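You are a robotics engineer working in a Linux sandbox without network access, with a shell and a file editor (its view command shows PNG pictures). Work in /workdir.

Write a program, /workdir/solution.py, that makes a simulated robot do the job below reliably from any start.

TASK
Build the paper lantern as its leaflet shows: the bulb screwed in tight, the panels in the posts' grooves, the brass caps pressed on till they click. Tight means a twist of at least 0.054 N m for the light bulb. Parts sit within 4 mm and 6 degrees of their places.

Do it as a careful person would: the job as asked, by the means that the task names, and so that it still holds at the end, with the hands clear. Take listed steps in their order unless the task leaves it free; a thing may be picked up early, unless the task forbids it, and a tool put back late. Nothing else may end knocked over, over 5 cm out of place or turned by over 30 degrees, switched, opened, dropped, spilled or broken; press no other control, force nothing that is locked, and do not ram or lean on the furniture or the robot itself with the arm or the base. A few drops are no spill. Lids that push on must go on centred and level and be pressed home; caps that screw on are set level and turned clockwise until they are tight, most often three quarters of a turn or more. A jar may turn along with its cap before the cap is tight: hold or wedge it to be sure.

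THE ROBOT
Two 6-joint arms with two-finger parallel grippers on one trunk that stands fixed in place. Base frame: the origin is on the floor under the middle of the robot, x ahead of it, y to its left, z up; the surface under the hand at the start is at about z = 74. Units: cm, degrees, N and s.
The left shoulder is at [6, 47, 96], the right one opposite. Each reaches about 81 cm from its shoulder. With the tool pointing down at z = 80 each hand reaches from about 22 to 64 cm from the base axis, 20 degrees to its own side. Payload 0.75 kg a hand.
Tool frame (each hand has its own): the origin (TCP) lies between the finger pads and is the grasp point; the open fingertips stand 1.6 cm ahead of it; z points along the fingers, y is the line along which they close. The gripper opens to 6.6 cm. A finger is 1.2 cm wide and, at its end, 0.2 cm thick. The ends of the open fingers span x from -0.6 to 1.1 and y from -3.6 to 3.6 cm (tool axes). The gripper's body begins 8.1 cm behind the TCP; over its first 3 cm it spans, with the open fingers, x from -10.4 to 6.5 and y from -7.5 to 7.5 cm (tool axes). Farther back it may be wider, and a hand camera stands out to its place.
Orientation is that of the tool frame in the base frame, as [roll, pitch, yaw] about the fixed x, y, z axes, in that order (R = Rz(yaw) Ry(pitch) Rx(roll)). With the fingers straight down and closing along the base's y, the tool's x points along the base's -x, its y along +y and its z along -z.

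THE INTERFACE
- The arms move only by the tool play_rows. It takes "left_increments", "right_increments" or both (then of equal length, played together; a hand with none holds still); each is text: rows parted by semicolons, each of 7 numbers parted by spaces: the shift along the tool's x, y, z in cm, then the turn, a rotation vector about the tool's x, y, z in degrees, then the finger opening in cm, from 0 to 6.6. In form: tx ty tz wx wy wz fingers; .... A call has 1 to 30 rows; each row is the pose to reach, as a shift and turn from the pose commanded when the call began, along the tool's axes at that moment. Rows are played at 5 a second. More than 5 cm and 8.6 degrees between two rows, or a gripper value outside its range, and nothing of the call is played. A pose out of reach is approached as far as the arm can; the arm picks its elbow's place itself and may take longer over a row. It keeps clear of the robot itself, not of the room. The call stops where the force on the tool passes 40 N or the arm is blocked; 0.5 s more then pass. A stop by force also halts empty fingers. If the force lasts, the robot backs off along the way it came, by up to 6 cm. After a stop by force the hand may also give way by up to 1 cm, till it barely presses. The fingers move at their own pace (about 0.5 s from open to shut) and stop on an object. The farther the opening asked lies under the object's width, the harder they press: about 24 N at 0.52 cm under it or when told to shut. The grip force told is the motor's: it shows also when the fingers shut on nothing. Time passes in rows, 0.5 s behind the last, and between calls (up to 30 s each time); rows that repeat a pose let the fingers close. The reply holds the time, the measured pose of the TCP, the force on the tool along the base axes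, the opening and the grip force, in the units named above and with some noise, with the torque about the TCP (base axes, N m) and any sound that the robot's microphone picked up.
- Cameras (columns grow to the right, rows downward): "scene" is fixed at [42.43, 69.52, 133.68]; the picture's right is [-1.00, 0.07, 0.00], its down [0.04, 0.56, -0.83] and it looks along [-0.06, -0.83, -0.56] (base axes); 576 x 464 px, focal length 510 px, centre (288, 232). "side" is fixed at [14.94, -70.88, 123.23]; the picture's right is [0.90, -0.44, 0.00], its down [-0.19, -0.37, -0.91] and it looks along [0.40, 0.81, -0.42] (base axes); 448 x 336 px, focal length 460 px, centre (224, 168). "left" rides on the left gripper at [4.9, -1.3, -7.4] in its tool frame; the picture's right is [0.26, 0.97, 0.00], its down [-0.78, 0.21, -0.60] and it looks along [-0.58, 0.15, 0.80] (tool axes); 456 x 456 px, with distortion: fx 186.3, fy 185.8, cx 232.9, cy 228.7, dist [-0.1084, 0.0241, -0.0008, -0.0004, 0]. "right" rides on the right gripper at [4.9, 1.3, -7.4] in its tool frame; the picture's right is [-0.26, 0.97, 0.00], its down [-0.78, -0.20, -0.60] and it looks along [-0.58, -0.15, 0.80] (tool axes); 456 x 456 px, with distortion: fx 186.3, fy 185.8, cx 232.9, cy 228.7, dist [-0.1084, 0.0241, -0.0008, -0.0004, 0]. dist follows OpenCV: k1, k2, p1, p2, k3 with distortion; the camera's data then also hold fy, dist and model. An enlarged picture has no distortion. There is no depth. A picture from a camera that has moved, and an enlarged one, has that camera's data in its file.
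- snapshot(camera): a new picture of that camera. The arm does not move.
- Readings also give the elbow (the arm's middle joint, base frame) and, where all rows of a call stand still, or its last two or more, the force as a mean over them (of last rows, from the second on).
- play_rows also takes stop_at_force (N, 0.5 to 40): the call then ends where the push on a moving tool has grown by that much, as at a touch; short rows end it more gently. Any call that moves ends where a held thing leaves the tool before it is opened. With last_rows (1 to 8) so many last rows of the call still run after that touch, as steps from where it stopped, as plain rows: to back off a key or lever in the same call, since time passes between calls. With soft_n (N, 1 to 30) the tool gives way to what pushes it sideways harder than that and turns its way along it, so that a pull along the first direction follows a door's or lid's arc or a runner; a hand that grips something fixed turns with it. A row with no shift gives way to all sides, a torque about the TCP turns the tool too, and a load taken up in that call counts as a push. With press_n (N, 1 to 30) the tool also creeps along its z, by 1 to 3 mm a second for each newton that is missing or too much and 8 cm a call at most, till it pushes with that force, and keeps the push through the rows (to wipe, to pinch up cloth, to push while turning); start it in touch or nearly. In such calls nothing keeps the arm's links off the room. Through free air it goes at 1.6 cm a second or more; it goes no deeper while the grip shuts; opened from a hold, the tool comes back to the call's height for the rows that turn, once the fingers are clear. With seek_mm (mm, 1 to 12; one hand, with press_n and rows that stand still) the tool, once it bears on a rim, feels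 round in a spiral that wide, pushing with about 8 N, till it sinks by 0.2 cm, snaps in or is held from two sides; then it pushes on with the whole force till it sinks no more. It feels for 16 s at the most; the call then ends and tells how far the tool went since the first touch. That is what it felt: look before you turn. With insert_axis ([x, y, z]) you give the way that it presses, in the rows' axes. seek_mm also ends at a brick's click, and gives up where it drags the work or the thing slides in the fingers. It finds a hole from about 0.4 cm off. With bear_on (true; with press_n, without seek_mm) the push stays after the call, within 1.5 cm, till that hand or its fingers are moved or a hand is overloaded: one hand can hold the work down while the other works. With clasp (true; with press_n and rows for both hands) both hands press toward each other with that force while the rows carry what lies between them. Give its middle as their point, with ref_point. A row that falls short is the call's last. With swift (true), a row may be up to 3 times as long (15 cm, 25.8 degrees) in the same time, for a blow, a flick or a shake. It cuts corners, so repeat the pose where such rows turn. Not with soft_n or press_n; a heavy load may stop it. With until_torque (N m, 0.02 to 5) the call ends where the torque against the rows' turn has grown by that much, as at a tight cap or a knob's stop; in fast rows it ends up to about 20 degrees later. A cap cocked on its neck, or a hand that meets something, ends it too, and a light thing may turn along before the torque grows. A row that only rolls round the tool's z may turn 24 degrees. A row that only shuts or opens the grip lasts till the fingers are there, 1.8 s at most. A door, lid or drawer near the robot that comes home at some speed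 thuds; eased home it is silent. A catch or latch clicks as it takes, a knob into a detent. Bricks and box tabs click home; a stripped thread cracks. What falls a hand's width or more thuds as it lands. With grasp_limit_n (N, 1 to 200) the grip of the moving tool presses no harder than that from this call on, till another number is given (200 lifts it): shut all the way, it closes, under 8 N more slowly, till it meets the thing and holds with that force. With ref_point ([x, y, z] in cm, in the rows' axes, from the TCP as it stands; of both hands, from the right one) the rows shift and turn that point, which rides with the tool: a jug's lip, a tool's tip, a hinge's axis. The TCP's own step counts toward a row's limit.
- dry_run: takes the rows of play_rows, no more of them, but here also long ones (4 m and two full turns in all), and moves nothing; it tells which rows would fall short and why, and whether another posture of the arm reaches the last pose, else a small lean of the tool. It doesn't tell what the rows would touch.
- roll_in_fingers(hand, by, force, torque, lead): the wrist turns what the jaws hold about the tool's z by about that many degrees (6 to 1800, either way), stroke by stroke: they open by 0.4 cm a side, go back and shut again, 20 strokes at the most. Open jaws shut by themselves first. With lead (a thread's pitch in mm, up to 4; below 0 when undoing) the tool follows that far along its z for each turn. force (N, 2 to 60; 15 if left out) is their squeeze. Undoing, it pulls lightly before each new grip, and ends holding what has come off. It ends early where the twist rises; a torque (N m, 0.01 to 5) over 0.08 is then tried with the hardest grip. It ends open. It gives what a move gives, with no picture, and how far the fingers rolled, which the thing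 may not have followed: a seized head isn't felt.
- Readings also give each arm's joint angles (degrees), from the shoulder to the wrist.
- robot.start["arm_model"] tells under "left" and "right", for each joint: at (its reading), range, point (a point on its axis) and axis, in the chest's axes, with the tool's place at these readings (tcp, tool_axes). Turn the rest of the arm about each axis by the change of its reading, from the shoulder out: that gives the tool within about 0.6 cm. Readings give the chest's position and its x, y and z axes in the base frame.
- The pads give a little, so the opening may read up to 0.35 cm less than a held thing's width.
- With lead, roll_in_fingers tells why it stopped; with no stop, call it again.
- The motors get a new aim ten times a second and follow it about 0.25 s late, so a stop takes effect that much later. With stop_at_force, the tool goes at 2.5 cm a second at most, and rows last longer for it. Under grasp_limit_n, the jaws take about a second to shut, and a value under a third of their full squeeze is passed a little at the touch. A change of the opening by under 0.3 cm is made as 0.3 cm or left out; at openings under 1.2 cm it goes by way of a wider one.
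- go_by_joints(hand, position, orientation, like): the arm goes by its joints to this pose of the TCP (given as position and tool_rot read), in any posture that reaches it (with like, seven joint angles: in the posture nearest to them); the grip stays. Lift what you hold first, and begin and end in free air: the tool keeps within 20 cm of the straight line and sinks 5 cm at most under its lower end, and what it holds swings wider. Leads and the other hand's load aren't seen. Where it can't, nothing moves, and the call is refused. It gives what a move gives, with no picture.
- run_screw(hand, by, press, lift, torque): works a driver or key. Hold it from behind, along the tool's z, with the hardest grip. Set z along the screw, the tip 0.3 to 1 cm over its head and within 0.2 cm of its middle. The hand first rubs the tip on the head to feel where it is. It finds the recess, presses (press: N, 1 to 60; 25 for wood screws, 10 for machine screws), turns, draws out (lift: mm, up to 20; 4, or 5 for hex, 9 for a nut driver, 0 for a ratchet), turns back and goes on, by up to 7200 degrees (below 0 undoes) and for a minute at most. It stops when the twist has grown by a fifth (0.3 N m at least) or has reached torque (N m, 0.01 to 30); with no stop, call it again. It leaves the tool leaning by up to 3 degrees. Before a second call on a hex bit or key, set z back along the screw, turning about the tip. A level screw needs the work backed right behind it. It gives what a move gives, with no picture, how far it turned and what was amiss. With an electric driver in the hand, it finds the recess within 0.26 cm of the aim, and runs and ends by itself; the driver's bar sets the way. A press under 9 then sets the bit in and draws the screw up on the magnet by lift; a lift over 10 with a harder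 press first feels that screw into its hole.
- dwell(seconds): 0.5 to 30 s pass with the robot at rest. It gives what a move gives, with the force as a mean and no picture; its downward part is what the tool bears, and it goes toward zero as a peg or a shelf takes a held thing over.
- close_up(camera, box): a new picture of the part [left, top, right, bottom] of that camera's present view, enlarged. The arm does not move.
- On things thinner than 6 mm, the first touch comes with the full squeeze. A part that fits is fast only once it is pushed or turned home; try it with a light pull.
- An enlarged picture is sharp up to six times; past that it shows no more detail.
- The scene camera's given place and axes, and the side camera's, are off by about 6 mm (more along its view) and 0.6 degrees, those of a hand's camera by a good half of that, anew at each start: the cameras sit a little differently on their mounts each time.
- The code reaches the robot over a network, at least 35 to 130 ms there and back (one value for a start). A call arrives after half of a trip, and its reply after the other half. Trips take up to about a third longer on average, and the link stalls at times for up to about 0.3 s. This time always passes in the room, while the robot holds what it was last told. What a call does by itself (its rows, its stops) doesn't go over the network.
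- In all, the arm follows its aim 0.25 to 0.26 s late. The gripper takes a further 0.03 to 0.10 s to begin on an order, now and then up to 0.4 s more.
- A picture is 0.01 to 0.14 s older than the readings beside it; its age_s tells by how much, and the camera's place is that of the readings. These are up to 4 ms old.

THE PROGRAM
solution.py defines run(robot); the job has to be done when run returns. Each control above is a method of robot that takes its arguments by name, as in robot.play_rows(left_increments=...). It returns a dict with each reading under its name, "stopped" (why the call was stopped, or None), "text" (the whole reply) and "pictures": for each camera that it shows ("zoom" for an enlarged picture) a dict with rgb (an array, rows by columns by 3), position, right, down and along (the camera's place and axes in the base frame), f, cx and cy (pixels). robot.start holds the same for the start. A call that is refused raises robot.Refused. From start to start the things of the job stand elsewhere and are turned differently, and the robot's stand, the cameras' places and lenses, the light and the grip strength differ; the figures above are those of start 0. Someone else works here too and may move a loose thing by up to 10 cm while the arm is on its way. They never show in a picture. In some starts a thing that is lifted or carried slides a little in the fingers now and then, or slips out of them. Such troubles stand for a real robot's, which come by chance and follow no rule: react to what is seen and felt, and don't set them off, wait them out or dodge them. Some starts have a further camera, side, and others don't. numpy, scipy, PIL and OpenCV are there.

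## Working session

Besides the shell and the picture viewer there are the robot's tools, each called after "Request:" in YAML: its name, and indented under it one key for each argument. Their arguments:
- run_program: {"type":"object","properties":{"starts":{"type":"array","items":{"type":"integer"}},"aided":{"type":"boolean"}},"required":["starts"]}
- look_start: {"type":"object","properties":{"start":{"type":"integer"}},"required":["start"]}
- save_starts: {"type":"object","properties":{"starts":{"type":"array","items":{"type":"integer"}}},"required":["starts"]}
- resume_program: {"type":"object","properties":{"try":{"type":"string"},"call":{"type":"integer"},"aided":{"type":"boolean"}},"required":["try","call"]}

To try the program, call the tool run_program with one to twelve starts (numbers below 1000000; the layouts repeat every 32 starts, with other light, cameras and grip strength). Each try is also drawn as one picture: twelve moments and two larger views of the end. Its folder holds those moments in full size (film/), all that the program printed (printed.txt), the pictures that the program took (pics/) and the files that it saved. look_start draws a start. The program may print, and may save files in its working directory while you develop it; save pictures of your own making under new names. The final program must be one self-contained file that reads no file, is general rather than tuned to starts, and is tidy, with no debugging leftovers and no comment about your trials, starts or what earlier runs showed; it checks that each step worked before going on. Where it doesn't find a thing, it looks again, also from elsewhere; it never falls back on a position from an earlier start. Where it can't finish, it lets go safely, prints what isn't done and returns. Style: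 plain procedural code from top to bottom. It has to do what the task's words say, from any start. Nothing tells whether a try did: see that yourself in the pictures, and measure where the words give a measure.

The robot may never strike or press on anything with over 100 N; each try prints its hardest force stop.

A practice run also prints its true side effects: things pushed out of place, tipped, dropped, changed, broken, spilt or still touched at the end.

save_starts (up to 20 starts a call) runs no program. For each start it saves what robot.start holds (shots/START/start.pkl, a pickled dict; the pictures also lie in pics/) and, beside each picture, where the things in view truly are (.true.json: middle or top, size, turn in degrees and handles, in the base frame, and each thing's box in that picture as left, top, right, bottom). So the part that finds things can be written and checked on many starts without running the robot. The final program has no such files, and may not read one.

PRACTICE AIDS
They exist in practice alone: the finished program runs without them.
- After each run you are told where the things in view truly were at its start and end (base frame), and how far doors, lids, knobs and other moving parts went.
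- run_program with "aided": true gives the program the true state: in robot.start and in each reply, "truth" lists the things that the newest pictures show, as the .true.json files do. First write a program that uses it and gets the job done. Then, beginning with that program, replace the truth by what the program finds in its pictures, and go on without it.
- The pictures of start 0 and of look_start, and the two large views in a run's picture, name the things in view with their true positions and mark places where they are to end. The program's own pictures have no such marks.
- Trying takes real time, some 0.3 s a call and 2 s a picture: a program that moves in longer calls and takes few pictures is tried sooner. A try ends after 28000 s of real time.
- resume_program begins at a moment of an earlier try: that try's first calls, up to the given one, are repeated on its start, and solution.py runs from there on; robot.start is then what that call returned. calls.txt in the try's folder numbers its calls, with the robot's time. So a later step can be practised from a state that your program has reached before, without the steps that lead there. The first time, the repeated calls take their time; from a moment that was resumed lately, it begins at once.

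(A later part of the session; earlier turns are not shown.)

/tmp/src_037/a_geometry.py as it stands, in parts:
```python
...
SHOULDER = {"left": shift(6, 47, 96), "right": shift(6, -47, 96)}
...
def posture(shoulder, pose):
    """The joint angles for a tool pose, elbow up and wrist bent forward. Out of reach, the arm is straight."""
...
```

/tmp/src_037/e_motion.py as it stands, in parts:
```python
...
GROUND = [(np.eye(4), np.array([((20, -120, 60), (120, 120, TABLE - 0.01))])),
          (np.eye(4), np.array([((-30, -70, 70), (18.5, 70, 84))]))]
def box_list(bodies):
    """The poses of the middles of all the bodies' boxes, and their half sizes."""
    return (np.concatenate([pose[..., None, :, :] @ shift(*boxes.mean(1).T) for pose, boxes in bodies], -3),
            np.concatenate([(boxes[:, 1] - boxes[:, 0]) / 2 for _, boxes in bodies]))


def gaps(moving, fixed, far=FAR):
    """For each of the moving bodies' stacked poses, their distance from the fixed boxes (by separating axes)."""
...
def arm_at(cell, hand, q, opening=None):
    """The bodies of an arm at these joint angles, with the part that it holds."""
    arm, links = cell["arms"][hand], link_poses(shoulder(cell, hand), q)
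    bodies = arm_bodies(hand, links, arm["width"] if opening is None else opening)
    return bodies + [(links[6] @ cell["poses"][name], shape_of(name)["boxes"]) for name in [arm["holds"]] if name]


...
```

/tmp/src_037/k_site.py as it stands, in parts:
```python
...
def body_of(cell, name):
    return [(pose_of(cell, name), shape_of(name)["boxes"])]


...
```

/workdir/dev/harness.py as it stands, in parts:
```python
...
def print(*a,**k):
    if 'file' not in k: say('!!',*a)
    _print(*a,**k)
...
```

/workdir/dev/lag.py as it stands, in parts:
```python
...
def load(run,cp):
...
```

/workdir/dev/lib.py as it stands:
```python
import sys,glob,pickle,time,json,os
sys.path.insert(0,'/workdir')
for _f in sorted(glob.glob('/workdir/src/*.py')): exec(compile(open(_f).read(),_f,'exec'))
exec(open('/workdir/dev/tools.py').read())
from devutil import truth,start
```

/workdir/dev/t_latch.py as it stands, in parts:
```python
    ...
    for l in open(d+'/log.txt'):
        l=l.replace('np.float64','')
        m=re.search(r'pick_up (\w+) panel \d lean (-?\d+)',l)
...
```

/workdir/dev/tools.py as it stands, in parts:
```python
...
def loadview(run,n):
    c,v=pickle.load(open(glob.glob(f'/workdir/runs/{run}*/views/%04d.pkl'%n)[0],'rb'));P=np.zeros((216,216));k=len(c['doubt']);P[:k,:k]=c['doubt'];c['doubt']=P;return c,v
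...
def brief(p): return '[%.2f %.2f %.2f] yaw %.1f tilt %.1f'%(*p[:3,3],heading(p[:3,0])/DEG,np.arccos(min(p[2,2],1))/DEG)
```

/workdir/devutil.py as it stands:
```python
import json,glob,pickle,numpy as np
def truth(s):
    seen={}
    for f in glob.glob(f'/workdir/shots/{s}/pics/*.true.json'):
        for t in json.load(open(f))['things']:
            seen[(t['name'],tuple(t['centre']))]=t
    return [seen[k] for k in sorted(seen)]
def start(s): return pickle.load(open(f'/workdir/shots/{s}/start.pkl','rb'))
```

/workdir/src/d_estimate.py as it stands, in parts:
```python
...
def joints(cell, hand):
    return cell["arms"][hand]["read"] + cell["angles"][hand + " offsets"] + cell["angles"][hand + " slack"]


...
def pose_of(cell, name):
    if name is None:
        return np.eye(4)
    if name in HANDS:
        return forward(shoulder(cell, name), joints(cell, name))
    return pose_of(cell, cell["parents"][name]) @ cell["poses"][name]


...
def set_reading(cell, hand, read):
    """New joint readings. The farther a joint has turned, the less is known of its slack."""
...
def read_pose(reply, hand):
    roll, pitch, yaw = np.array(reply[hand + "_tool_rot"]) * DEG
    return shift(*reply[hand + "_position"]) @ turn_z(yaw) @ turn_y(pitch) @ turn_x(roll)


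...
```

```bash
cd /workdir && sed -n 219,425p src/g_finding.py; grep -n "^SLOTS" -A6 src/*.py
```

```text
def fixed_cameras(cell):
    return [camera for camera in cell["lenses"] if camera.split()[0] not in HANDS]


def free_hands(cell):
    return [hand for hand in HANDS if not cell["arms"][hand]["holds"]]


def outlooks(cell, point, distances, margin, count):
    """Pairs of a free hand and a posture from which it sees a point."""
    return [(hand, q) for hand in free_hands(cell) for q in viewpoints(cell, hand, point, distances, margin, (), count)]


def nearest_free_hand(cell, name):
    middle = pose_of(cell, name)[:3, 3]
    return min(free_hands(cell), key=lambda hand: np.linalg.norm(pose_of(cell, hand)[:3, 3] - middle))


def find_parts(cell, missing, near=None, rounds=10):
    """Searches the table, or its part near a point, for parts. Gives those that were not found."""
    places = bench(cell)
    places = places if near is None else places[np.linalg.norm(places - near, axis=1) < 16]
    samples = cell["random"].permutation(places)[::20]
    samples = samples[free_places(cell, samples, 1, missing)] + Z
    unseen = np.ones(len(samples))
    cameras = fixed_cameras(cell) if near is None else sorted(cell["lenses"], key=lambda camera: np.linalg.norm(
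        pose_of(cell, camera)[:3, 3] - near) / cell["lenses"][camera]["focal"][0])
    for turn in range((len(cameras) + rounds) * (len(samples) > 0)):
        if not missing:
            break
        if turn < len(cameras):
            camera = cameras[turn]
        else:
            target = samples[cell["random"].choice(len(samples), p=unseen / unseen.sum())]
            options = outlooks(cell, target, (28, 48), 4, 20)
            if not options:
                continue
            hand, q = max(options, key=lambda option: unseen @ in_sight(
                imagine_at(cell, *option), option[0] + " camera", samples))
            if not go_look(cell, hand, q):
                continue
            camera = hand + " camera"
        sighted = in_sight(cell, camera, samples)
        if sighted.any():
            unseen[sighted] *= 0.15 if turn >= len(cameras) else 0.5
            missing = search_view(cell, camera, missing, places[cKDTree(samples[sighted]).query(places)[0] < 5])
    return missing


def locate_racks(cell):
    """Looks at the row of posts from its side, which tells best where the racks are, and enters what stands in them."""
    rack = pose_of(cell, "racks")
    fronts = apply(rack, grid_points([-1.5], [-10, -5, 0, 5, 10], [3, 10, 19]))

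    def worth(option):
        trial, camera = imagine_at(cell, *option), option[0] + " camera"
        sight = unit(fronts.mean(0) - pose_of(trial, camera)[:3, 3])
        return in_sight(trial, camera, fronts).mean() + 0.5 * sight @ rack[:3, 0] - joint_travel(cell, *option) / 600

    hand, q = max(outlooks(cell, fronts.mean(0), (26, 42), 4.5, 40), key=worth, default=(None, None))
    insist(hand and go_look(cell, hand, q), "no free way")
    trial = dict(copy_of(cell), scenery=[])
    for name in ["racks", *SLOTS]:
        del trial["poses"][name]
    insist(examine(trial, hand + " camera", "racks", rack, rack[:3, 3]), "the racks are not seen")
    fill_racks(trial)
    set_scenery(trial)
    shown = round_about(np.concatenate([corners_of(trial, name) for name in SLOTS]), 1)
    seen = look(trial, hand + " camera", list(SLOTS), shown)
    insist(sum((seen[post] or 0) > 0.55 for post in parts(trial, "post")) >= 3, "the posts are not seen")
    cell.update(trial, arms=cell["arms"])


def check_cameras(cell):
    """Learns where the fixed cameras really are. One that does not show the base as expected is given up."""
    racks = round_about(np.concatenate([corners_of(cell, name) for name in SLOTS]), 1)
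    for camera in fixed_cameras(cell):
        if look(cell, camera, ["base"], round_about(corners_of(cell, "base"), 2.5))["base"]:
            look(cell, camera, list(SLOTS), racks)
        elif point_doubt(cell, camera, "base", [(0, 0, 0)]) > 0.5 and len(fixed_cameras(cell)) > 1:
            del cell["lenses"][camera]


def is_at(cell, name, pose, parent):
    """Looks whether a lost part is at this pose on a parent, and enters it there if so."""
    lost = {key: cell[key][name] for key in ("poses", "parents", "lost")}
    set_frame(cell, name, pose, doubt(0.15, 2), parent)
    points = shape_of(name)["boxes"][0]
    for helper in (None, nearest_free_hand(cell, name)):
        if (sharpen(cell, name, parent, points, 0.05, [name], helper, rounds=2)[name] or 0) > 0.6:
            return True
        set_frame(cell, name, pose, doubt(0.15, 2), parent)
    for key, value in lost.items():
        cell[key][name] = value
    return False


def find_turned(cell):
    """Looks whether the base is still about where it was, but turned, and enters it so if it is."""
    inner = apply(pose_of(cell, "base"), rim_points(6, 6, BASE_TOP + 0.2))
    for camera in sorted(cell["lenses"], key=lambda camera: -in_sight(cell, camera, inner, "base").mean())[:2]:
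        view, trials = take_view(cell, camera, round_about(corners_of(cell, "base"), 3.5)), []
        for angle in np.arange(-45, 31, 15) * DEG:
            trial = copy_of(cell)
            change_axes(trial, "base", turn_z(angle))
            loosen(trial, "base", doubt((0.4, 0.4, 0.02), (0.1, 0.1, 6)))
            trials.append((measure(trial, view, "base", least_count=220) or 0, trial))
        quality, trial = max(trials, key=lambda option: option[0])
        if quality > 0.52:
            cell.update(trial, arms=cell["arms"])
            cell["lost"].pop("base", None)
            return True
    return False


def locate_lost(cell):
    """Seeks each lost part where it last rested, near where it was lost, and then anywhere."""
    for name, spot in sorted(cell["lost"].items()):
        rested = cell["rested"].get(name)
        if not (find_turned(cell) if name == "base" else rested and is_at(cell, name, *rested)):
            insist(kind_of(name) in LOOKALIKES and not (find_parts(cell, [name], spot, 5) and find_parts(cell, [name])),
                   f"{name} is not found")
        cell["fitted"] = {key: part for key, part in cell["fitted"].items() if cell["parents"][part]}
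        if name in cell["unread"]:
            read_grooves(cell)


def check_places(cell, names):
    """Looks with the fixed cameras whether parts are still where they were, and seeks those that are not."""
    for name in names:
        points, quality = round_about(corners_of(cell, name), 1.5), None
        inner = (corners_of(cell, name) + corners_of(cell, name).mean(0)) / 2
        for camera in fixed_cameras(cell):
            if not quality and in_sight(cell, camera, inner, name).mean() > 0.7:
                quality = look(cell, camera, [name], points)[name]
        if quality == 0:
            lose(cell, name)
    locate_lost(cell)


def set_scenery(cell):
    """Keeps the arms off what is no part of the job: the leaflets behind the kit and the other kits beside it."""
    if "racks" not in cell["poses"]:
        cell["scenery"], cell["ceiling"] = [], [(np.eye(4), np.array([((22, -90, 70), (90, 90, 93)),
                                                                       ((66, -90, 70), (90, 90, 108))], float))]
        return
    rack = pose_of(cell, "racks")
    leaning = np.array([((0, 0, 0), (12, 100, 34))], float)
    cell["scenery"] = [(rack @ shift(33.7, -25, 0) @ turn_y(28 * DEG), leaning),
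                       (rack @ shift(28.5, -149, 0) @ turn_y(28 * DEG), leaning),
                       (rack, np.array([((-1, -110, 0), (20, -43.2, 8.6)), ((-2, -110, 0), (20.7, -42.7, 1.7)),
                                        ((-9, -110, 0), (-1, -53, 5)), ((-1.9, -36.9, 0), (3.1, -32.2, 2)),
                                        ((2.5, 15.2, 0), (26, 38, 5.5)), ((-9, 32, 0), (34, 90, 12))], float))]
    cell["ceiling"] = []


# ---------------------------------------------------------------- which way the posts' grooves face
# Of two opposite sides of a post, just one is grooved. So each side that is seen tells about one axis.

def sides_in_view(cell, view, name):
    """For each side of a post, rows of three pixels: on its middle line and on the strips beside a groove there."""
    pose, _, _, hiding = sighting(cell, view["camera"], name)
    sides = []
    for turn in turn_z(all_round(4)):
        side, before = pose @ turn, [(turn.T @ body, boxes) for body, boxes in grown(hiding, 0.4)]
        points = edge_samples(view, GROOVE_LINE, side, before)[0]
        eye = inverse(side)[:3, 3]
        width = 0.6 * np.cos(heading(eye)) * view["focal"][0] / np.linalg.norm(eye - 9 * Z)
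        points = points[np.full(len(points), width > 4 and abs(heading(eye)) < 55 * DEG)]
        sides.append(to_pixels(view, apply(side, points[:, None] + np.outer((0, -0.55, 0.55), Y))))
    return sides


def note_grooves(cell, view, name):
    """Adds a picture's evidence on a post's grooves; with enough of it, turns the post's axes to face them."""
    signs, red = cell["unread"][name].copy(), np.log(cv2.GaussianBlur(view["rgb"], (0, 0), 0.7)[..., 0] + 10.0)
    for k, pixels in enumerate(sides_in_view(cell, view, name)):
        if len(pixels):
            columns, rows = np.clip(pixels + 0.5, 0, view["size"] - 1).astype(int).T
            darker = np.median((red[rows[1:], columns[1:]] - red[rows[0], columns[0]]).min(0))
            signs[k % 2] += np.clip((darker - 0.22) / 0.18, -1, 1) * min(len(pixels) / 25, 1) * (1 if k < 2 else -1)
    cell["unread"][name] = signs
    if np.abs(signs).min() > 0.7:
        change_axes(cell, name, turn_z(heading(np.sign(signs)) - np.pi / 4))
        del cell["unread"][name]


def read_grooves(cell):
    for _ in range(8):
        posts = list(cell["unread"])
        if not posts:
            return
        shown = round_about(np.concatenate([corners_of(cell, post) for post in posts]), 0.5)
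        options, worth = outlooks(cell, shown.mean(0), (16, 36), 3, 25), []
        for hand, q in options:
            trial = imagine_at(cell, hand, q)
            view = imagine_view(trial, hand + " camera", shown)
            news = [min(len(pixels) / 30, 1) * (abs(cell["unread"][post][k % 2]) <= 0.7)
                    for post in posts for k, pixels in enumerate(sides_in_view(trial, view, post))]
            worth.append(sum(news) - joint_travel(cell, hand, q) / 200)
        hand, q = options[np.argmax(worth)] if options else (None, None)
        if hand and go_look(cell, hand, q):
            view = take_view(cell, hand + " camera", shown)
            for post in [post for post in posts if measure(cell, view, post, leeway_of(cell, post))]:
                note_grooves(cell, view, post)
    insist(not cell["unread"], "the grooves of the posts are not seen")
src/b_shapes.py:15:SLOTS = {**{f"post {k + 1}": shift(0, y, 0) for k, y in enumerate((-7.8, -2.6, 2.6, 7.8))},
src/b_shapes.py-16-         **{f"panel {k + 1}": flat_pose(x, 4.5, np.pi / 2, 0.4) for k, x in enumerate((12, 16, 20, 24))}}
src/b_shapes.py-17-
src/b_shapes.py-18-
src/b_shapes.py-19-def outline(points, normal):
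src/b_shapes.py-20-    points = np.array(points, float)
src/b_shapes.py-21-    return [(start, end, normal, normal) for start, end in zip(points, np.roll(points, -1, 0))]
```

```bash
cd /workdir && awk -F'[][ ]' '$2>=363' runs/044_start58/log.txt | head -44 | cut -c1-200;  echo; grep -n "no longer" -B14 runs/044_start55/log.txt | cut -c1-200
```

```text
[363 684s]    see 363 scene base q0.65 n345 s4  [-0.02 -0.03 -0.  ] [ 0.  -0.   0.1]
[363 684s]    see 363 scene panel 3 q0.79 n268 s1  [-0.07 -0.    0.02] [-0.6 -0.1  0.1]
[363 684s]   -> is_seated panel 3 0 True mm [-0.7 -0.   0.2] deg [-0.6 -0.1  0.1]
[363 684s] CHECKPOINT fit_next 7
[363 684s] ===== fit_next panel
[363 684s] pick_up left panel 4 lean 70 az -90 at [ 1.4  -0.   13.38] [55.71 20.5  74.48] yaw 90.5 tilt 1.7
[365 691s]    see 365 left panel 4 q0.75 n630 s3  [-0.02  0.09 -0.04] [ 0.  -0.1 -0.3]
[370 696s]    see 370 scene panel 4 q0.81 n588 s1  [-0.22  0.1   0.12] [ 0.3  0.4 -0.1]
[370 696s]   -> line_up None sd 0.169 mm [555.3 202.6 788.8] deg [ 1.6  2.2 90.1]
[370 696s]   -> pick_up width 0.41
[373 708s]    see 373 right base q0.55 n197 s1  [ 0.01  0.02 -0.01] [0.  0.  0.2]
[373 708s]    see 373 right post 4 q0.88 n118 s3  [-0.02  0.01  0.  ] [-0.6 -0.7  1.1]
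[373 708s]    see 373 right post 2 q0.80 n162 s1  [-0.01 -0.01 -0.  ] [-0.3  0.   0.7]
[373 708s]    see 373 right panel 4 q0.80 n364 s3  [0.33 0.15 0.17] [ 0.2 -0.3  0.1]
[373 708s]   -> line_up base sd 0.062 mm [  0.8 -64.3 198. ] deg [  0.4  -0.  168.8]
[374 709s]   -> hover mm [ 0.4  0.2 -0. ] deg [ 0.1 -0.1  0. ]
[375 710s]   -> ease_in mm [ 0.2  0.  -0.1] deg [ 0.1 -0.   0.1] F [0. 0. 0.] read [-0.1 -1.4  2.4]
[377 719s]   -> ease_in mm [-0.8 -0.7 -0.9] deg [-0.   0.  -0.2] F [0. 0. 0.] read [-0.6 11.5 -1.2]
[378 724s]   -> ease_in mm [0.3 1.5 0. ] deg [ 0.5  0.1 -0.1] F [0. 0. 0.] read [ 0.7 11.8 -0.5]
[380 732s]   -> ease_in mm [0.2 1.6 0.1] deg [0.4 0.2 0. ] F [0. 0. 0.] read [ 0.6 13.5 -1.8]
[381 732s]    see 381 right base q0.59 n226 s0  [-0.    0.03 -0.  ] [ 0.   0.  -0.1]
[381 732s]    see 381 right post 4 q0.90 n134 s4  [ 0.02 -0.01  0.  ] [1.4 0.1 0.4]
[381 732s]    see 381 right post 2 q0.79 n159 s1  [-0.01 -0.01 -0.  ] [-0.8  0.4 -0.1]
[381 732s]    see 381 right panel 4 q0.89 n360 s2  [0.05 0.4  0.04] [ 1.5  0.1 -0.7]
[382 732s]    see 382 side base q0.79 n125 s1  [-0.02 -0.03 -0.  ] [ 0. -0.  0.]
[382 732s]    see 382 side post 4 q0.73 n74 s11  [ 0.03 -0.02 -0.02] [ 0.   0.2 -0.2]
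[382 732s]    see 382 side post 2 q0.62 n116 s18  [ 0.01 -0.02 -0.02] [ 1.   0.9 -0.4]
[382 732s]    see 382 side panel 4 q0.78 n242 s36 REJECTED [-0.13 -0.15 -0.24] [ 0.3 -0.1 -0.3]
[383 732s]    see 383 left base hidden
[383 732s]    see 383 left post 4 hidden
[383 732s]    see 383 left post 2 hidden
[383 732s]    see 383 left panel 4 q0.75 n682 s5  [-0.04 -0.14 -0.08] [-0.2  0.   0.1]
[383 732s]   -> line_up base sd 0.049 mm [ -0.3 -59.9 151.2] deg [ -0.5   3.1 179.3]
[383 732s]   -> in_grooves False [[[0.46, -0.28], [10.26, -0.59]], [[-0.78, 10.37], [-1.05, 0.57]]]
[385 743s]   -> ease_in mm [1.1 2.7 0.6] deg [ 0.9  0.2 -0.1] F [0. 0. 0.] read [-0.1 12.  -0.4]
[386 743s]    see 386 right base q0.62 n240 s0  [ 0.01  0.02 -0.  ] [0.  0.  0.1]
[386 743s]    see 386 right post 4 q0.90 n138 s1  [-0.03  0.02  0.  ] [-0.1  0.  -0.1]
[386 743s]    see 386 right post 2 q0.82 n149 s4  [-0.01 -0.02  0.  ] [0.4 1.4 0.3]
[386 743s]    see 386 right panel 4 q0.89 n357 s1  [-0.01  0.23  0.  ] [ 0.9  0.  -0.5]
[386 743s]   -> line_up base sd 0.056 mm [ -1.1 -59.6 141.5] deg [ -0.3   2.8 179.3]
[386 743s]   -> in_grooves False [[[0.41, -0.3], [10.2, -0.6]], [[-1.01, 10.56], [-1.32, 0.77]]]
[387 745s]   -> ease_in mm [-0.  -0.9 -0.1] deg [-0.3 -0.  -0.1] F [0. 0. 0.] read [ 0.  -1.  -3.1]
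[390 752s]    see 390 right base q0.65 n156 s2  [-0.16  0.05 -0.18] [ 0.  -0.1 -0.2]
[390 752s]    see 390 right post 4 q0.80 n208 s4  [-0.01 -0.02  0.02] [-1.2 -0.2 -1.4]

449-[336 655s]   -> ease_in mm [ 0.5  0.2 -0. ] deg [-0.4 -0.2 -0.5] F [-0. -0. -0.] read [-0.2 -1.1  2.9]
450-[337 656s]   -> ease_in mm [-0.2  2.   0.5] deg [-0.2  0.1 -0.3] F [-0. -0. -1.] read [-0.2 -0.2  8.1]
451-[337 656s] let_go left panel 1 [52.37 19.7  76.88] yaw -166.6 tilt 0.3 lean -20 az 14
452-[340 659s]    see 340 right base q0.75 n195 s1  [ 0.01  0.02 -0.  ] [-0. -0.  0.]
453-[340 659s]    see 340 right panel 1 q0.67 n199 s1  [-0.06  0.03  0.02] [ 0.1 -0.   0. ]
454-[340 659s]   -> is_seated panel 1 2 True mm [-0.6  0.3  0.2] deg [ 0.1 -0.   0. ]
455-[340 659s] CHECKPOINT fit_next 7
456-[340 659s] ===== fit_next panel
457-[340 659s] pick_up left panel 3 lean -10 az 80 at [-0.3   0.   13.05] [55.45 40.27 74.38] yaw 90.4 tilt 1.9
458-[342 665s]    see 342 left panel 3 q0.84 n118 s2 WIDER [-0.02  0.05  0.03] [-2.6 -0.3 -0.2]
459-[343 665s]    see 343 scene panel 3 q0.51 n414 s13  [ 0.41 -0.04 -0.08] [ 0.4  1.1 -0.2]
460-[344 665s]    see 344 right panel 3 q0.79 n62 s13  [0.16 0.07 0.23] [-0. -0. -0.]
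461-[348 672s]    reply play_rows stopped in row 7 (left hand): the held thing left the tool; the commanded pose is now the measured one
462-[349 673s] lose panel 3
463:[349 673s] !! Trouble: panel 3 is no longer in the hand.
```

```bash
cd /workdir && awk -F'[][ ]' '$2>=390' runs/044_start58/log.txt | grep -v -E "see .*(post|base)" | head -70 | cut -c1-180
```

```text
[390 752s]    see 390 right panel 4 q0.83 n359 s2  [-0.22 -0.53 -0.03] [-2.1 -0.1  1.2]
[392 756s]    see 392 right panel 4 q0.78 n159 s5  [ 0.01 -0.07 -0.08] [-0.  -0.1  0.1]
[393 756s]    see 393 scene panel 4 q0.75 n361 s14  [0.19 0.19 0.14] [ 0.   0.1 -0.1]
[393 756s]   -> line_up base sd 0.035 mm [  9.5 -56.6 194.4] deg [ -0.2  -3.4 170.7]
[394 758s]   -> hover mm [-1.  -0.5 -0.7] deg [-0.  -0.   0.1]
[395 760s]   -> ease_in mm [-0.9  0.2  0.3] deg [-0.1 -0.  -0.2] F [0. 0. 0.] read [ 0.6 -2.4  2.2]
[397 770s]   -> ease_in mm [-0.7 -0.6 -0.4] deg [-0.1  0.1  0.1] F [0. 0. 0.] read [ 0.1 11.9  0.4]
[398 774s]   -> ease_in mm [-1.7 -1.2 -0.7] deg [-0.2  0.  -0.1] F [0. 0. 0.] read [-0.6 13.1 -1.4]
[400 783s]   -> ease_in mm [-0.2 -1.  -0.4] deg [-0.2  0.  -0.3] F [0. 0. 0.] read [ 0.  13.5 -1.8]
[401 783s]    see 401 scene panel 4 q0.79 n310 s1  [0.07 0.18 0.08] [ 0.1 -0.2 -0.5]
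[402 783s]    see 402 right panel 4 q0.74 n208 s4  [-0.03 -0.08 -0.03] [-0.3  0.1  0.4]
[402 783s]   -> line_up base sd 0.036 mm [ -0.2 -53.6 150.3] deg [  0.2  -0.5 179.6]
[402 783s]   -> in_grooves True [[[0.44, -0.0], [10.24, -0.28]], [[-0.6, 9.99], [-0.33, 0.19]]]
[403 786s]   -> ease_in mm [-0.  -0.7 -0.8] deg [-0.1 -0.1  0. ] F [-0. -0. -0.] read [-0.2 -2.4  2.2]
[404 787s]   -> ease_in mm [-0.3 -0.7 -0.8] deg [-0.2 -0.   0.1] F [-0. -0. -0.] read [ 0.2 -3.6  1.3]
[405 789s]   -> ease_in mm [-0.5  1.2  7.8] deg [ 0.7 -0.1  0. ] F [-0. -0. -1.] read [-0.8 -0.3 11. ]
[406 790s]   -> ease_in mm [-1.  -0.1  2. ] deg [ 0.1 -0.1  0. ] F [0. 0. 0.] read [-0.1  0.2 -4.3]
[407 790s]    see 407 right panel 4 q0.70 n201 s1  [-0.04  0.02 -0.01] [-0.1  0.3  0.1]
[407 790s]   -> line_up base sd 0.070 mm [  1.5 -54.8  37.7] deg [   0.4    0.  -179.8]
[408 795s]   -> ease_in mm [-1.4 -0.5 -0.6] deg [-0.2  0.2 -0. ] F [0. 0. 0.] read [ 0.1 -1.2 -4.3]
[411 801s]    see 411 right panel 4 q0.72 n342 s0  [0.06 0.05 0.13] [-0.2  0.2 -0. ]
[413 804s]    see 413 right panel 4 q0.73 n351 s2  [ 0.   -0.04 -0.06] [0.1 0.  0.3]
[414 804s]    see 414 right panel 4 q0.72 n353 s0  [-0.  0. -0.] [-0. -0.  0.]
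[414 804s]   -> line_up base sd 0.040 mm [ -6.5 -30.5 170.9] deg [   0.4    4.1 -168.3]
[418 810s]   -> hover mm [ -4.8 -30.9 -32.7] deg [-4.3  0.8  0.7]
[419 812s]   -> ease_in mm [ -4.2 -24.9 -15.9] deg [-3.3  0.6  0.3] F [0. 0. 0.] read [-0.8  5.5  2.2]
[420 817s]   -> ease_in mm [ -2.3 -22.9 -15.3] deg [-3.   0.2 -0.5] F [0. 0. 0.] read [0.1 3.6 0.2]
[422 827s]   -> ease_in mm [-1.9 -2.2 -1.5] deg [-0.8  0.1  0.2] F [0. 0. 0.] read [  0.4 -16.3  -0.8]
[424 836s]   -> ease_in mm [-3.  -3.3 -1.2] deg [-0.5  0.2  0.1] F [0. 0. 0.] read [ 0.3 14.4 -1.3]
[425 836s]    see 425 right panel 4 q0.76 n335 s0  [ 0.08 -0.09 -0.05] [-0.5 -0.2  0.1]
[425 836s]   -> line_up base sd 0.057 mm [  2.5 -49.9 149.1] deg [  -0.     1.5 -179.8]
[425 836s]   -> in_grooves False [[[0.83, 0.45], [10.63, 0.57]], [[0.33, 9.72], [0.47, -0.07]]]
[427 847s]   -> ease_in mm [-2.2 -4.  -0.2] deg [-0.8 -0.1  0.4] F [0. 0. 0.] read [-0.3 13.  -1.1]
[428 847s]    see 428 right panel 4 q0.76 n335 s0  [-0.04 -0.01 -0.04] [-0.2  0.1 -0.1]
[428 847s]   -> line_up base sd 0.054 mm [  2.7 -50.4 140.2] deg [   0.1    1.5 -179.7]
[428 847s]   -> in_grooves False [[[0.9, 0.36], [10.7, 0.51]], [[0.31, 9.72], [0.48, -0.07]]]
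[429 850s]   -> ease_in mm [-0.3 -0.3 -1.1] deg [-0.   0.1 -0.2] F [0. 0. 0.] read [ 1.2 -0.8 -4.1]
[432 854s]    see 432 right panel 4 q0.65 n421 s0  [0.05 0.21 0.17] [ 0.4 -0.  -0.1]
[434 858s]    see 434 right panel 4 q0.73 n274 s5  [ 0.01 -0.04 -0.1 ] [ 0.  -0.  -0.1]
[435 858s]    see 435 scene panel 4 q0.85 n188 s9  [0.2  0.37 0.29] [-0.  -0.  -0.3]
[435 858s]   -> line_up base sd 0.037 mm [ -7.  -37.2 181.3] deg [  -0.5    1.6 -169.3]
[439 864s]   -> hover mm [ -9.  -28.5 -14.2] deg [-2.7  0.8  0.8]
[440 865s]   -> ease_in mm [-20.2 -25.3  -2. ] deg [-2.1  1.4  1.5] F [0. 0. 0.] read [3.1 1.7 8.4]
[441 870s]   -> ease_in mm [-20.2 -24.1 -12.3] deg [-1.9  1.3  1.5] F [0. 0. 0.] read [ 4.7 -6.1  6.7]
[443 880s]   -> ease_in mm [-4.6  3.9 13.9] deg [-0.1  0.8  6.5] F [0. 0. 0.] read [  0.1 -12.7   4.7]
[445 891s]   -> ease_in mm [2.5 8.7 3.9] deg [-2.  -1.1  3.7] F [0. 0. 0.] read [ -0.7 -10.5   2.6]
[446 891s]    see 446 side panel 4 q0.13 n232 s6 REJECTED [ 0.99 -0.13  0.02] [-0.3 -2.3  0.3]
[447 891s]    see 447 right panel 4 q0.09 n229 s6 REJECTED [-1.25 -0.26  0.04] [-0.8  4.1  0.3]
[448 891s]    see 448 left panel 4 q0.34 n707 s7 REJECTED [-0.32 -0.66 -0.09] [-2.8  0.6  1.4]
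[449 891s]    see 449 scene panel 4 q0.03 n76 s0 REJECTED [-0.48  0.03  0.01] [0.1 1.9 0. ]
[451 896s]    see 451 right panel 4 q0.16 n332 s3 REJECTED [ 4.42 -0.34  0.12] [ -1.5 -18.6  -0.9]
[453 900s]    see 453 right panel 4 q0.25 n491 s2 REJECTED [-1.1   0.23  0.4 ] [ 0.8  1.9 -0.7]
[455 902s]    see 455 right panel 4 q0.29 n325 s9 REJECTED [-0.5  -0.79  0.87] [-3.4  0.8 -2.4]
[455 902s] !! Trouble: panel 4 is not seen in the hand.
[458 910s]    see 458 right panel 4 q0.21 n386 s2 REJECTED [-0.02 -0.26 -0.25] [-1.1  2.4 -0. ]
[459 910s]    see 459 side panel 4 q0.13 n222 s3 REJECTED [ 1.53  0.7  -0.54] [ 2.7 -5.  -0.5]
[460 910s]    see 460 scene panel 4 q0.29 n251 s6 REJECTED [ 1.78 -0.35 -0.33] [-1.2 -2.4  0.9]
[461 910s]    see 461 left panel 4 q0.54 n278 s14  [-5.29 -0.82  0.32] [-3.9 20.6  4.4]
[462 910s]    see 462 right panel 4 q0.15 n501 s2 REJECTED [-1.25 -0.06  0.16] [-0.   4.4  0.1]
[464 915s]    see 464 right panel 4 q0.09 n504 s2 REJECTED [ 0.92 -0.03 -0.56] [-0.  -4.2  0.1]
[466 918s]    see 466 right panel 4 q0.10 n416 s1 REJECTED [0.01 0.05 0.11] [ 0.  -1.5 -0.1]
[466 918s]   -> line_up base sd 1.287 mm [ 62.4 -99.1 219.9] deg [-33.5  -1.5 173.2]
[470 939s]   -> hover mm [-14.1   5.    4.1] deg [-4.3 -0.2  3.3]
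[471 941s]   -> ease_in mm [-14.1   5.   24.1] deg [-4.3 -0.2  3.3] F [0. 0. 0.] read [ 0.3 -1.2 -4.1]
[473 948s]   -> ease_in mm [-21.    3.5  24.1] deg [-4.3 -0.2  3.3] F [0. 0. 0.] read [-0.8 -1.6 -3.5]
[474 952s]   -> ease_in mm [-0.8  5.5  7.3] deg [-3.2 -1.4  0.7] F [0. 0. 0.] read [  1.3 -11.    6.7]
[476 961s]   -> ease_in mm [3.6 5.3 4.6] deg [-2.9 -1.4  1.7] F [0. 0. 0.] read [ 1.5 -7.2  3. ]
[477 961s]    see 477 right panel 4 q0.21 n471 s13 REJECTED [-0.74  0.42 -0.89] [ 1.4 -0.2 -1.7]
[478 961s]    see 478 side panel 4 q0.10 n274 s4 REJECTED [ 0.89 -0.03 -0.16] [-0.2 -0.2 -0.9]
[479 961s]    see 479 scene panel 4 q0.16 n224 s6 REJECTED [-3.21 -0.05  0.74] [ 0.  14.   0.9]
```

View /workdir/runs/044_start58/film.png

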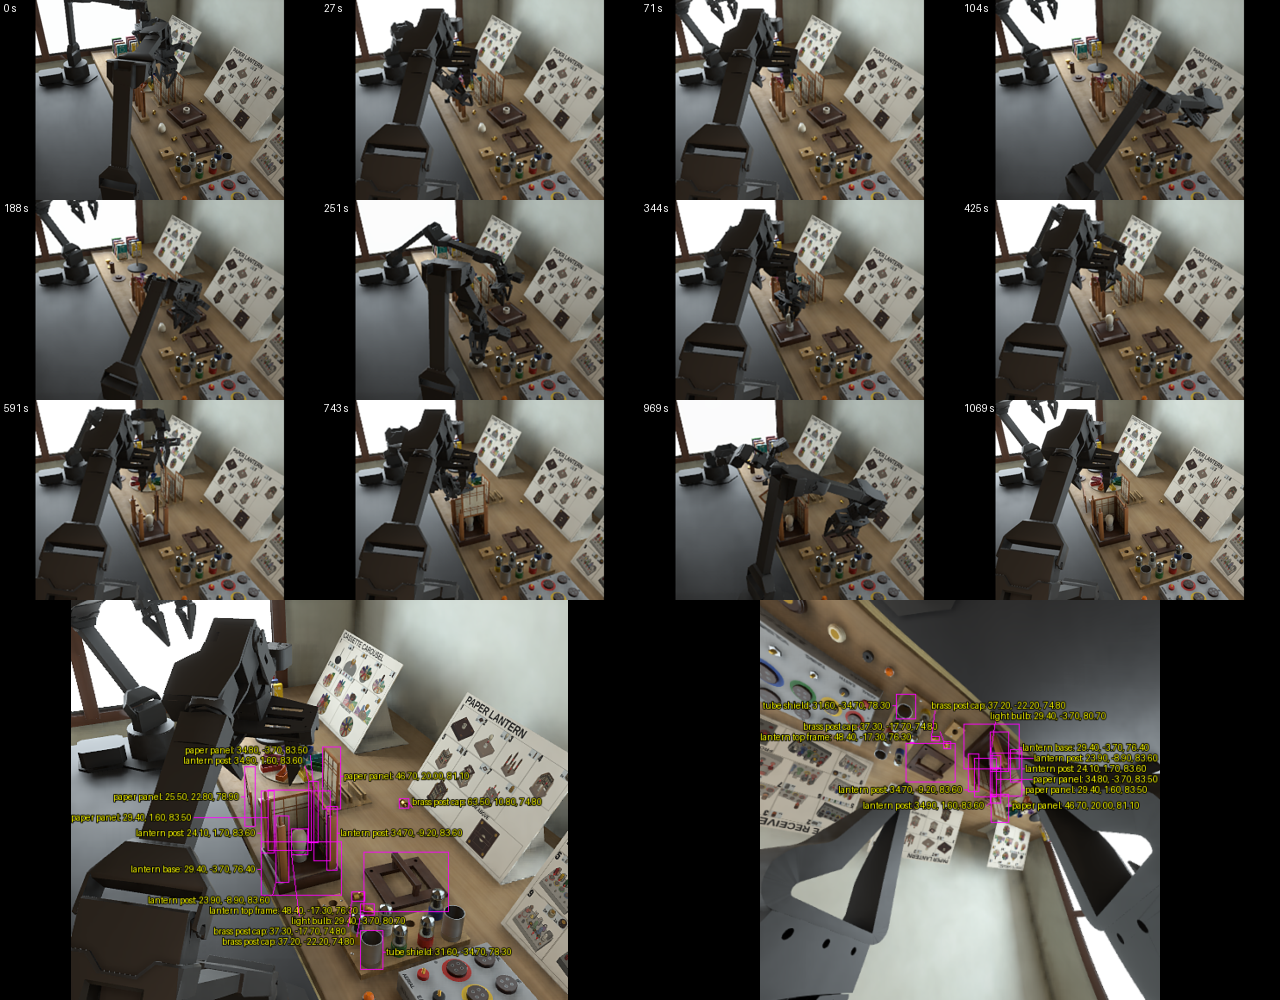

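```bash
cd /workdir && python3 - <<'EOF'
import re,glob,numpy as np
n=0
for f in sorted(glob.glob('runs/03[3-9]_*/log.txt')+glob.glob('runs/04[04]_*/log.txt')):
    step=''
    for l in open(f):
        if '=====' in l: step=l.split('=====')[1].strip()
        m=re.search(r'-> hover mm \[([^\]]*)\]',l)
        if m:
            n+=1;v=np.array(m.group(1).split(),float)
            if np.linalg.norm(v)>5: print(f[5:16],l.split(']')[0],step,v)
print(n)
EOF
for s in 49 54 56; do echo "== $s"; grep -n "reply.*stopped.*force" -B7 -A3 runs/044_start$s/log.txt | cut -c1-210; done
```

```text
034_start64 [529 978s fit_next cap [ 7.5 -7.2  4.3]
036_start10 [644 1173s fit_next panel [ -6.7 -14.3  -6.6]
036_start10 [579 1072s fit_next cap [-7.3 -6.4 -6.8]
036_start10 [643 1168s fit_next cap [-6.6 -6.1 -6.4]
036_start10 [669 1205s fit_next cap [ 3.3 -3.7  7.7]
036_start10 [542 958s fit_next cap [-6.7  3.6 -5. ]
044_start55 [224 436s fit_next post [-0.7  5.8 10.1]
044_start58 [418 810s fit_next panel [ -4.8 -30.9 -32.7]
044_start58 [439 864s fit_next panel [ -9.  -28.5 -14.2]
044_start58 [470 939s fit_next panel [-14.1   5.    4.1]
044_start89 [677 1267s fit_next cap [-4.9 -4.6 -1.1]
972
== 49
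190-[115 226s]   -> slide_base [ 45.74 -18.17  74.01] yaw -29.9 tilt 0.1
191-[115 226s] CHECKPOINT set_base 0
192-[115 226s] ===== fit_next bulb
193-[115 226s] pick_up right bulb lean 35 az -34 at [-0.43 -0.23  5.39] [ 37.54 -45.38  74.8 ] yaw 162.5 tilt 76.7
194-[117 235s]    see 117 right bulb q0.84 n210 s55 REJECTED [-0.01 -0.19  0.32] [ 0.1  1.9 -0.8]
195-[118 235s]    see 118 side bulb q0.70 n115 s0 WIDER [0.06 0.07 0.33] [-0.8  0.6 -0.2]
196-[119 235s]    see 119 scene bulb q0.45 n152 s10  [ 0.04 -0.03 -0.11] [ 0.9  1.3 -3. ]
197:[121 240s]    reply play_rows stopped in row 6 (right hand): the force on the tool passed its limit at 59 N (the readings are from after the stop); the commanded pose is now the measured one
198-[125 248s]    see 125 right bulb q0.93 n177 s0  [-0.18 -0.18 -0.03] [-1.   0.9 -0.3]
199-[125 248s]   -> line_up None sd 0.218 mm [ 372.7 -453.2  793.1] deg [-104.     9.   124.4]
200-[125 248s]   -> pick_up width 3.51
== 54
702-[559 965s]   press tips mm [0.8 1.9 0.5] [34.4  -3.39 94.15] F [ -0.  -0. -11.] read [ 1.8  1.8 18.4] w 0.68 0.00
703-[560 966s]   press tips mm [0.1 1.6 0.2] [34.35 -3.48 94.12] F [ -0.  -0. -14.] read [-3.  -2.7 18.1] w 0.68 0.30
704-[561 967s]   press tips mm [0.4 1.2 0.1] [34.44 -3.53 94.11] F [ -0.  -0. -17.] read [ 1.   1.5 24.7] w 0.68 0.70
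705-[562 968s]   press tips mm [ 0.4 -0.1  0.1] [34.44 -3.63 94.11] F [ -0.  -0. -20.] read [ 5.8  9.6 30.9] w 0.68 0.60
706-[563 968s]   press tips mm [ 0.3 -1.   0.2] [34.42 -3.62 94.12] F [ -0.  -0. -23.] read [-4.4 -7.9 22.3] w 0.68 0.00
707-[564 969s]   press tips mm [-0.  -1.8  0.2] [34.4  -3.6  94.11] F [ -0.  -0. -26.] read [-2.8 -4.6 26.3] w 0.68 0.00
708-[565 970s]   press tips mm [ 0.3 -1.8  0.2] [34.46 -3.53 94.12] F [ -0.  -0. -29.] read [ -6.7 -10.6  27.4] w 0.68 0.10
709:[566 971s]    reply play_rows heard: snap | stopped in row 2 (right hand): the force on the tool passed its limit at 45 N (the readings are from after the stop); the commanded pose is now the measured one
710-[567 972s]   press tips mm [ 0.9 -2.7  0.6] [34.5  -3.58 94.16] F [ -0.  -0. -32.] read [0.9 1.6 1.6] w 0.68 0.10
711-[568 973s]   press tips mm [0.1 0.2 0.7] [34.44 -3.47 94.17] F [0. 0. 0.] read [ 7.8 12.4  3.1] w 0.68 0.00
712-[571 976s]    see 571 scene frame q0.71 n788 s5  [-0.13  0.09  0.01] [ 0.2 -0.3 -0.6]
== 56
730-[592 1003s]   press tips mm [-0.1 -0.3  1.1] [34.23 -0.14 94.15] F [ -0.  -0. -11.] read [-2.4 -3.3 16.7] w 0.72 1.20
731-[593 1004s]   press tips mm [0.4 0.3 1.1] [34.34  0.03 94.16] F [ -0.  -0. -14.] read [-3.1 -4.5 15. ] w 0.70 1.20
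732-[594 1005s]   press tips mm [ 0.  -1.6  1. ] [34.29 -0.17 94.15] F [ -0.  -0. -17.] read [ 4.1  7.  25. ] w 0.72 1.40
733-[595 1006s]   press tips mm [ 0.6 -1.7  1.2] [34.37 -0.04 94.16] F [ -0.  -0. -20.] read [-4.7 -7.7 18.2] w 0.70 1.20
734-[596 1007s]   press tips mm [ 0.6 -2.4  0.9] [34.33 -0.07 94.13] F [ -0.  -0. -23.] read [ 3.1  6.5 31.5] w 0.72 2.20
735-[597 1008s]   press tips mm [ 0.3 -4.   0.6] [34.29 -0.17 94.1 ] F [ -0.  -0. -26.] read [-2.7 -4.2 32.1] w 0.75 2.40
736-[598 1008s]   press tips mm [ 0.4 -4.5  0.9] [34.31 -0.08 94.13] F [ -0.  -0. -29.] read [ -5.9 -10.4  26.4] w 0.72 1.60
737:[599 1010s]    reply play_rows stopped in row 1 (right hand): the force on the tool passed its limit at 40 N (the readings are from after the stop); the commanded pose is now the measured one
738-[600 1011s]   press tips mm [ 0.7 -4.1  1.7] [34.35  0.03 94.21] F [ -0.  -0. -32.] read [3.3 6.  2.6] w 0.68 0.30
739-[601 1012s]   press tips mm [-0.9 -0.1  1.6] [34.22  0.   94.21] F [0. 0. 0.] read [ 6.  10.7  2.2] w 0.68 0.10
740-[604 1014s]    see 604 side frame q0.73 n565 s1  [-0.04  0.12 -0.01] [0.1 0.  0.1]
```

```bash
cd /workdir && python3 - <<'EOF'
import re,glob,numpy as np
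n=0;L=[]
for f in sorted(glob.glob('runs/036_*/log.txt')+glob.glob('runs/04[04]_*/log.txt')):
    step=''
    for l in open(f):
        if '=====' in l: step=l.split('=====')[1].strip()
        m=re.search(r'see (\d+) (\w+) (.*) q([\d.]+) n(\d+) s(\d+)',l)
        if m:
            n+=1
            if float(m[4])>0.6 and int(m[6])>35 and step!='find': L.append(f[5:17]+' '+step+' '+l.split('see')[1].strip())
print(n,len(L));print('\n'.join(x[:150] for x in L[:50]))
EOF
grep -E "^(11[6-9]|12[0-4])\b" runs/044_start49/calls.txt | cut -c1-160; ./vw 044_start49 3 400 117 118 125
```

```text
10872 10
036_start106 screw_bulb 151 right bulb q0.90 n204 s41 REJECTED [0.   0.14 0.21] [0.9 4.5 2.7]
044_start49/ fit_next bulb 117 right bulb q0.84 n210 s55 REJECTED [-0.01 -0.19  0.32] [ 0.1  1.9 -0.8]
044_start56/ fit_next cap 506 scene frame q0.63 n908 s43 REJECTED [ 0.06 -0.03 -0.02] [ 0.  -0.  -0.2]
044_start56/ press_caps 581 scene cap 2 q0.62 n54 s44 REJECTED [ 0.05  0.14 -0.07] [-2.6  0.4 -0. ]
044_start56/ press_caps 605 scene cap 2 q0.79 n55 s44 REJECTED [ 0.07  0.17 -0.07] [-1.5  0.1 -0. ]
044_start58/ fit_next panel 382 side panel 4 q0.78 n242 s36 REJECTED [-0.13 -0.15 -0.24] [ 0.3 -0.1 -0.3]
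044_start58/ fit_next panel 522 scene frame q0.64 n778 s36 REJECTED [-0.06  0.04 -0.07] [0.1 0.1 0.5]
044_start84/ fit_next cap 548 side frame q0.63 n614 s37 REJECTED [-0.05 -0.06 -0.02] [-0.  0.  0.]
044_start89/ fit_next panel 373 scene panel 2 q0.73 n401 s38 REJECTED [-0.01 -0.18 -0.02] [-0.5 -0.1  0.8]
044_start89/ fit_next cap 709 scene frame q0.62 n733 s48 REJECTED [ 0.02 -0.07  0.01] [ 0.  -0.  -0.3]
116 235.2 s play_rows
117 235.3 s close_up
118 235.5 s close_up
119 235.7 s close_up
120 238.3 s play_rows
121 240.4 s play_rows
122 241.8 s go_by_joints
123 244.6 s play_rows
124 247.6 s play_rows
```

View /tmp/m.png

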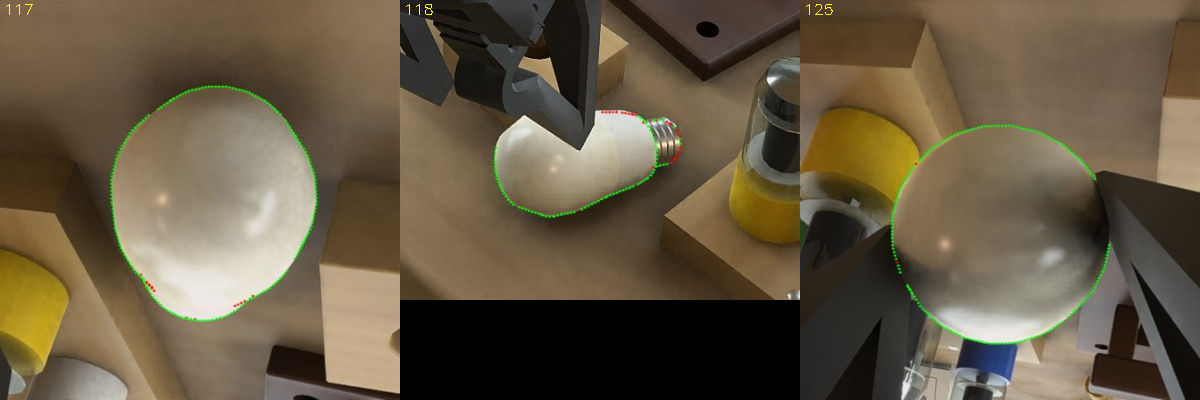

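```bash
cd /workdir && cat > /tmp/a3.py <<'EOF'
exec(open('/workdir/dev/lib.py').read())
C=pickle.load(open('runs/044_start49/calls.pkl','rb'))
cell,_=loadview('044_start49',119)
for n,k,kw,r in C:
    if 116<=n<=124:
        print(n,k,r['right_position'],r['right_tool_rot'],r['right_force'],r['right_ft_torque'],r['right_width'],r['right_joint angles'])
        if n==121: print(kw)
        if n in(120,121):
            set_reading(cell,'right',posture(SHOULDER['right'],read_pose(r,'right')));cell['arms']['right']['width']=r['right_width']
            B=arm_at(cell,'right',joints(cell,'right')[None]);print('  tcp',pose_of(cell,'right')[:3,3].round(2))
            for nm,F in (('table',GROUND[:1]),('scen',cell['scenery']),('bulb',body_of(cell,'bulb'))): print('  ',nm,[round(gaps([b],box_list(F))[0],1) for b in B])
print(brief(pose_of(cell,'racks')))
EOF
python3 /tmp/a3.py | sed 's/np.float64//g' | cut -c1-600
```

```text
116 play_rows [29.88, -42.87, 79.93] [-157.8, 26.0, -174.3] [2.9, 3.2, -3.2] [-0.14, -0.09, -0.12] 6.14 [35.7, 6.6, 0.0, 155.5, -79.1, 32.7, 109.1]
120 play_rows [30.38, -43.6, 78.38] [-159.7, 29.2, -176.2] [1.9, 0.0, 1.7] [0.11, 0.1, -0.05] 6.14 [33.3, 11.7, 0.0, 157.1, -96.8, 32.1, 128.4]
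  tcp [ 30.95 -42.85  78.5 ]
   table [(6.0), (6.0), (6.0), (5.8), (1.6), (3.8)]
   scen [(6.0), (6.0), (6.0), (6.0), (1.8), (2.6)]
   bulb [(6.0), (6.0), (6.0), (6.0), (0.9), (1.0)]
121 play_rows [31.41, -44.16, 76.9] [-158.8, 29.3, -174.7] [-2.6, -0.2, 4.8] [0.16, 0.03, 0.16] 6.07 [30.4, 17.1, 0.0, 155.9, -106.9, 32.9, 135.5]
{'right_increments': '-0.3044 0.1195 0.2192 -0.0174 -0.4789 0.2956 6.1036; -0.3405 0.1243 0.6569 0.0097 -0.5143 0.2917 6.1036; -0.3863 0.1446 1.3017 0.0171 -0.5385 0.2832 6.1036; -0.4328 0.1676 1.9811 0.0201 -0.5590 0.2725 6.1036; -0.4665 0.1858 2.4873 0.0195 -0.5714 0.2637 6.1036; -0.4839 0.1977 2.7930 0.0131 -0.5753 0.2591 6.1036'}
  tcp [ 31.97 -43.37  76.96]
   table [(6.0), (6.0), (6.0), (4.2), (0.0), (2.3)]
   scen [(6.0), (6.0), (6.0), (6.0), (0.8), (1.5)]
   bulb [(6.0), (6.0), (6.0), (5.5), (0.5), (0.5)]
122 go_by_joints [31.43, -44.17, 76.99] [-158.9, 29.4, -174.9] [0.6, -1.6, 2.4] [0.12, 0.14, 0.08] 5.85 [30.4, 16.9, 0.0, 155.9, -106.6, 32.9, 135.3]
123 play_rows [31.52, -44.11, 76.97] [-158.8, 29.6, -174.5] [-0.2, 0.4, 0.3] [-0.11, -0.08, 0.01] 3.51 [30.4, 17.0, 0.0, 155.9, -107.3, 33.1, 135.8]
124 play_rows [31.29, -44.01, 81.2] [-159.6, 28.7, -174.9] [0.3, -1.0, -4.3] [0.02, 0.02, 0.1] 3.51 [30.2, 3.0, 0.0, 156.1, -84.3, 30.6, 109.0]
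[35.83 -4.87 74.05] yaw -0.1 tilt 0.0
```

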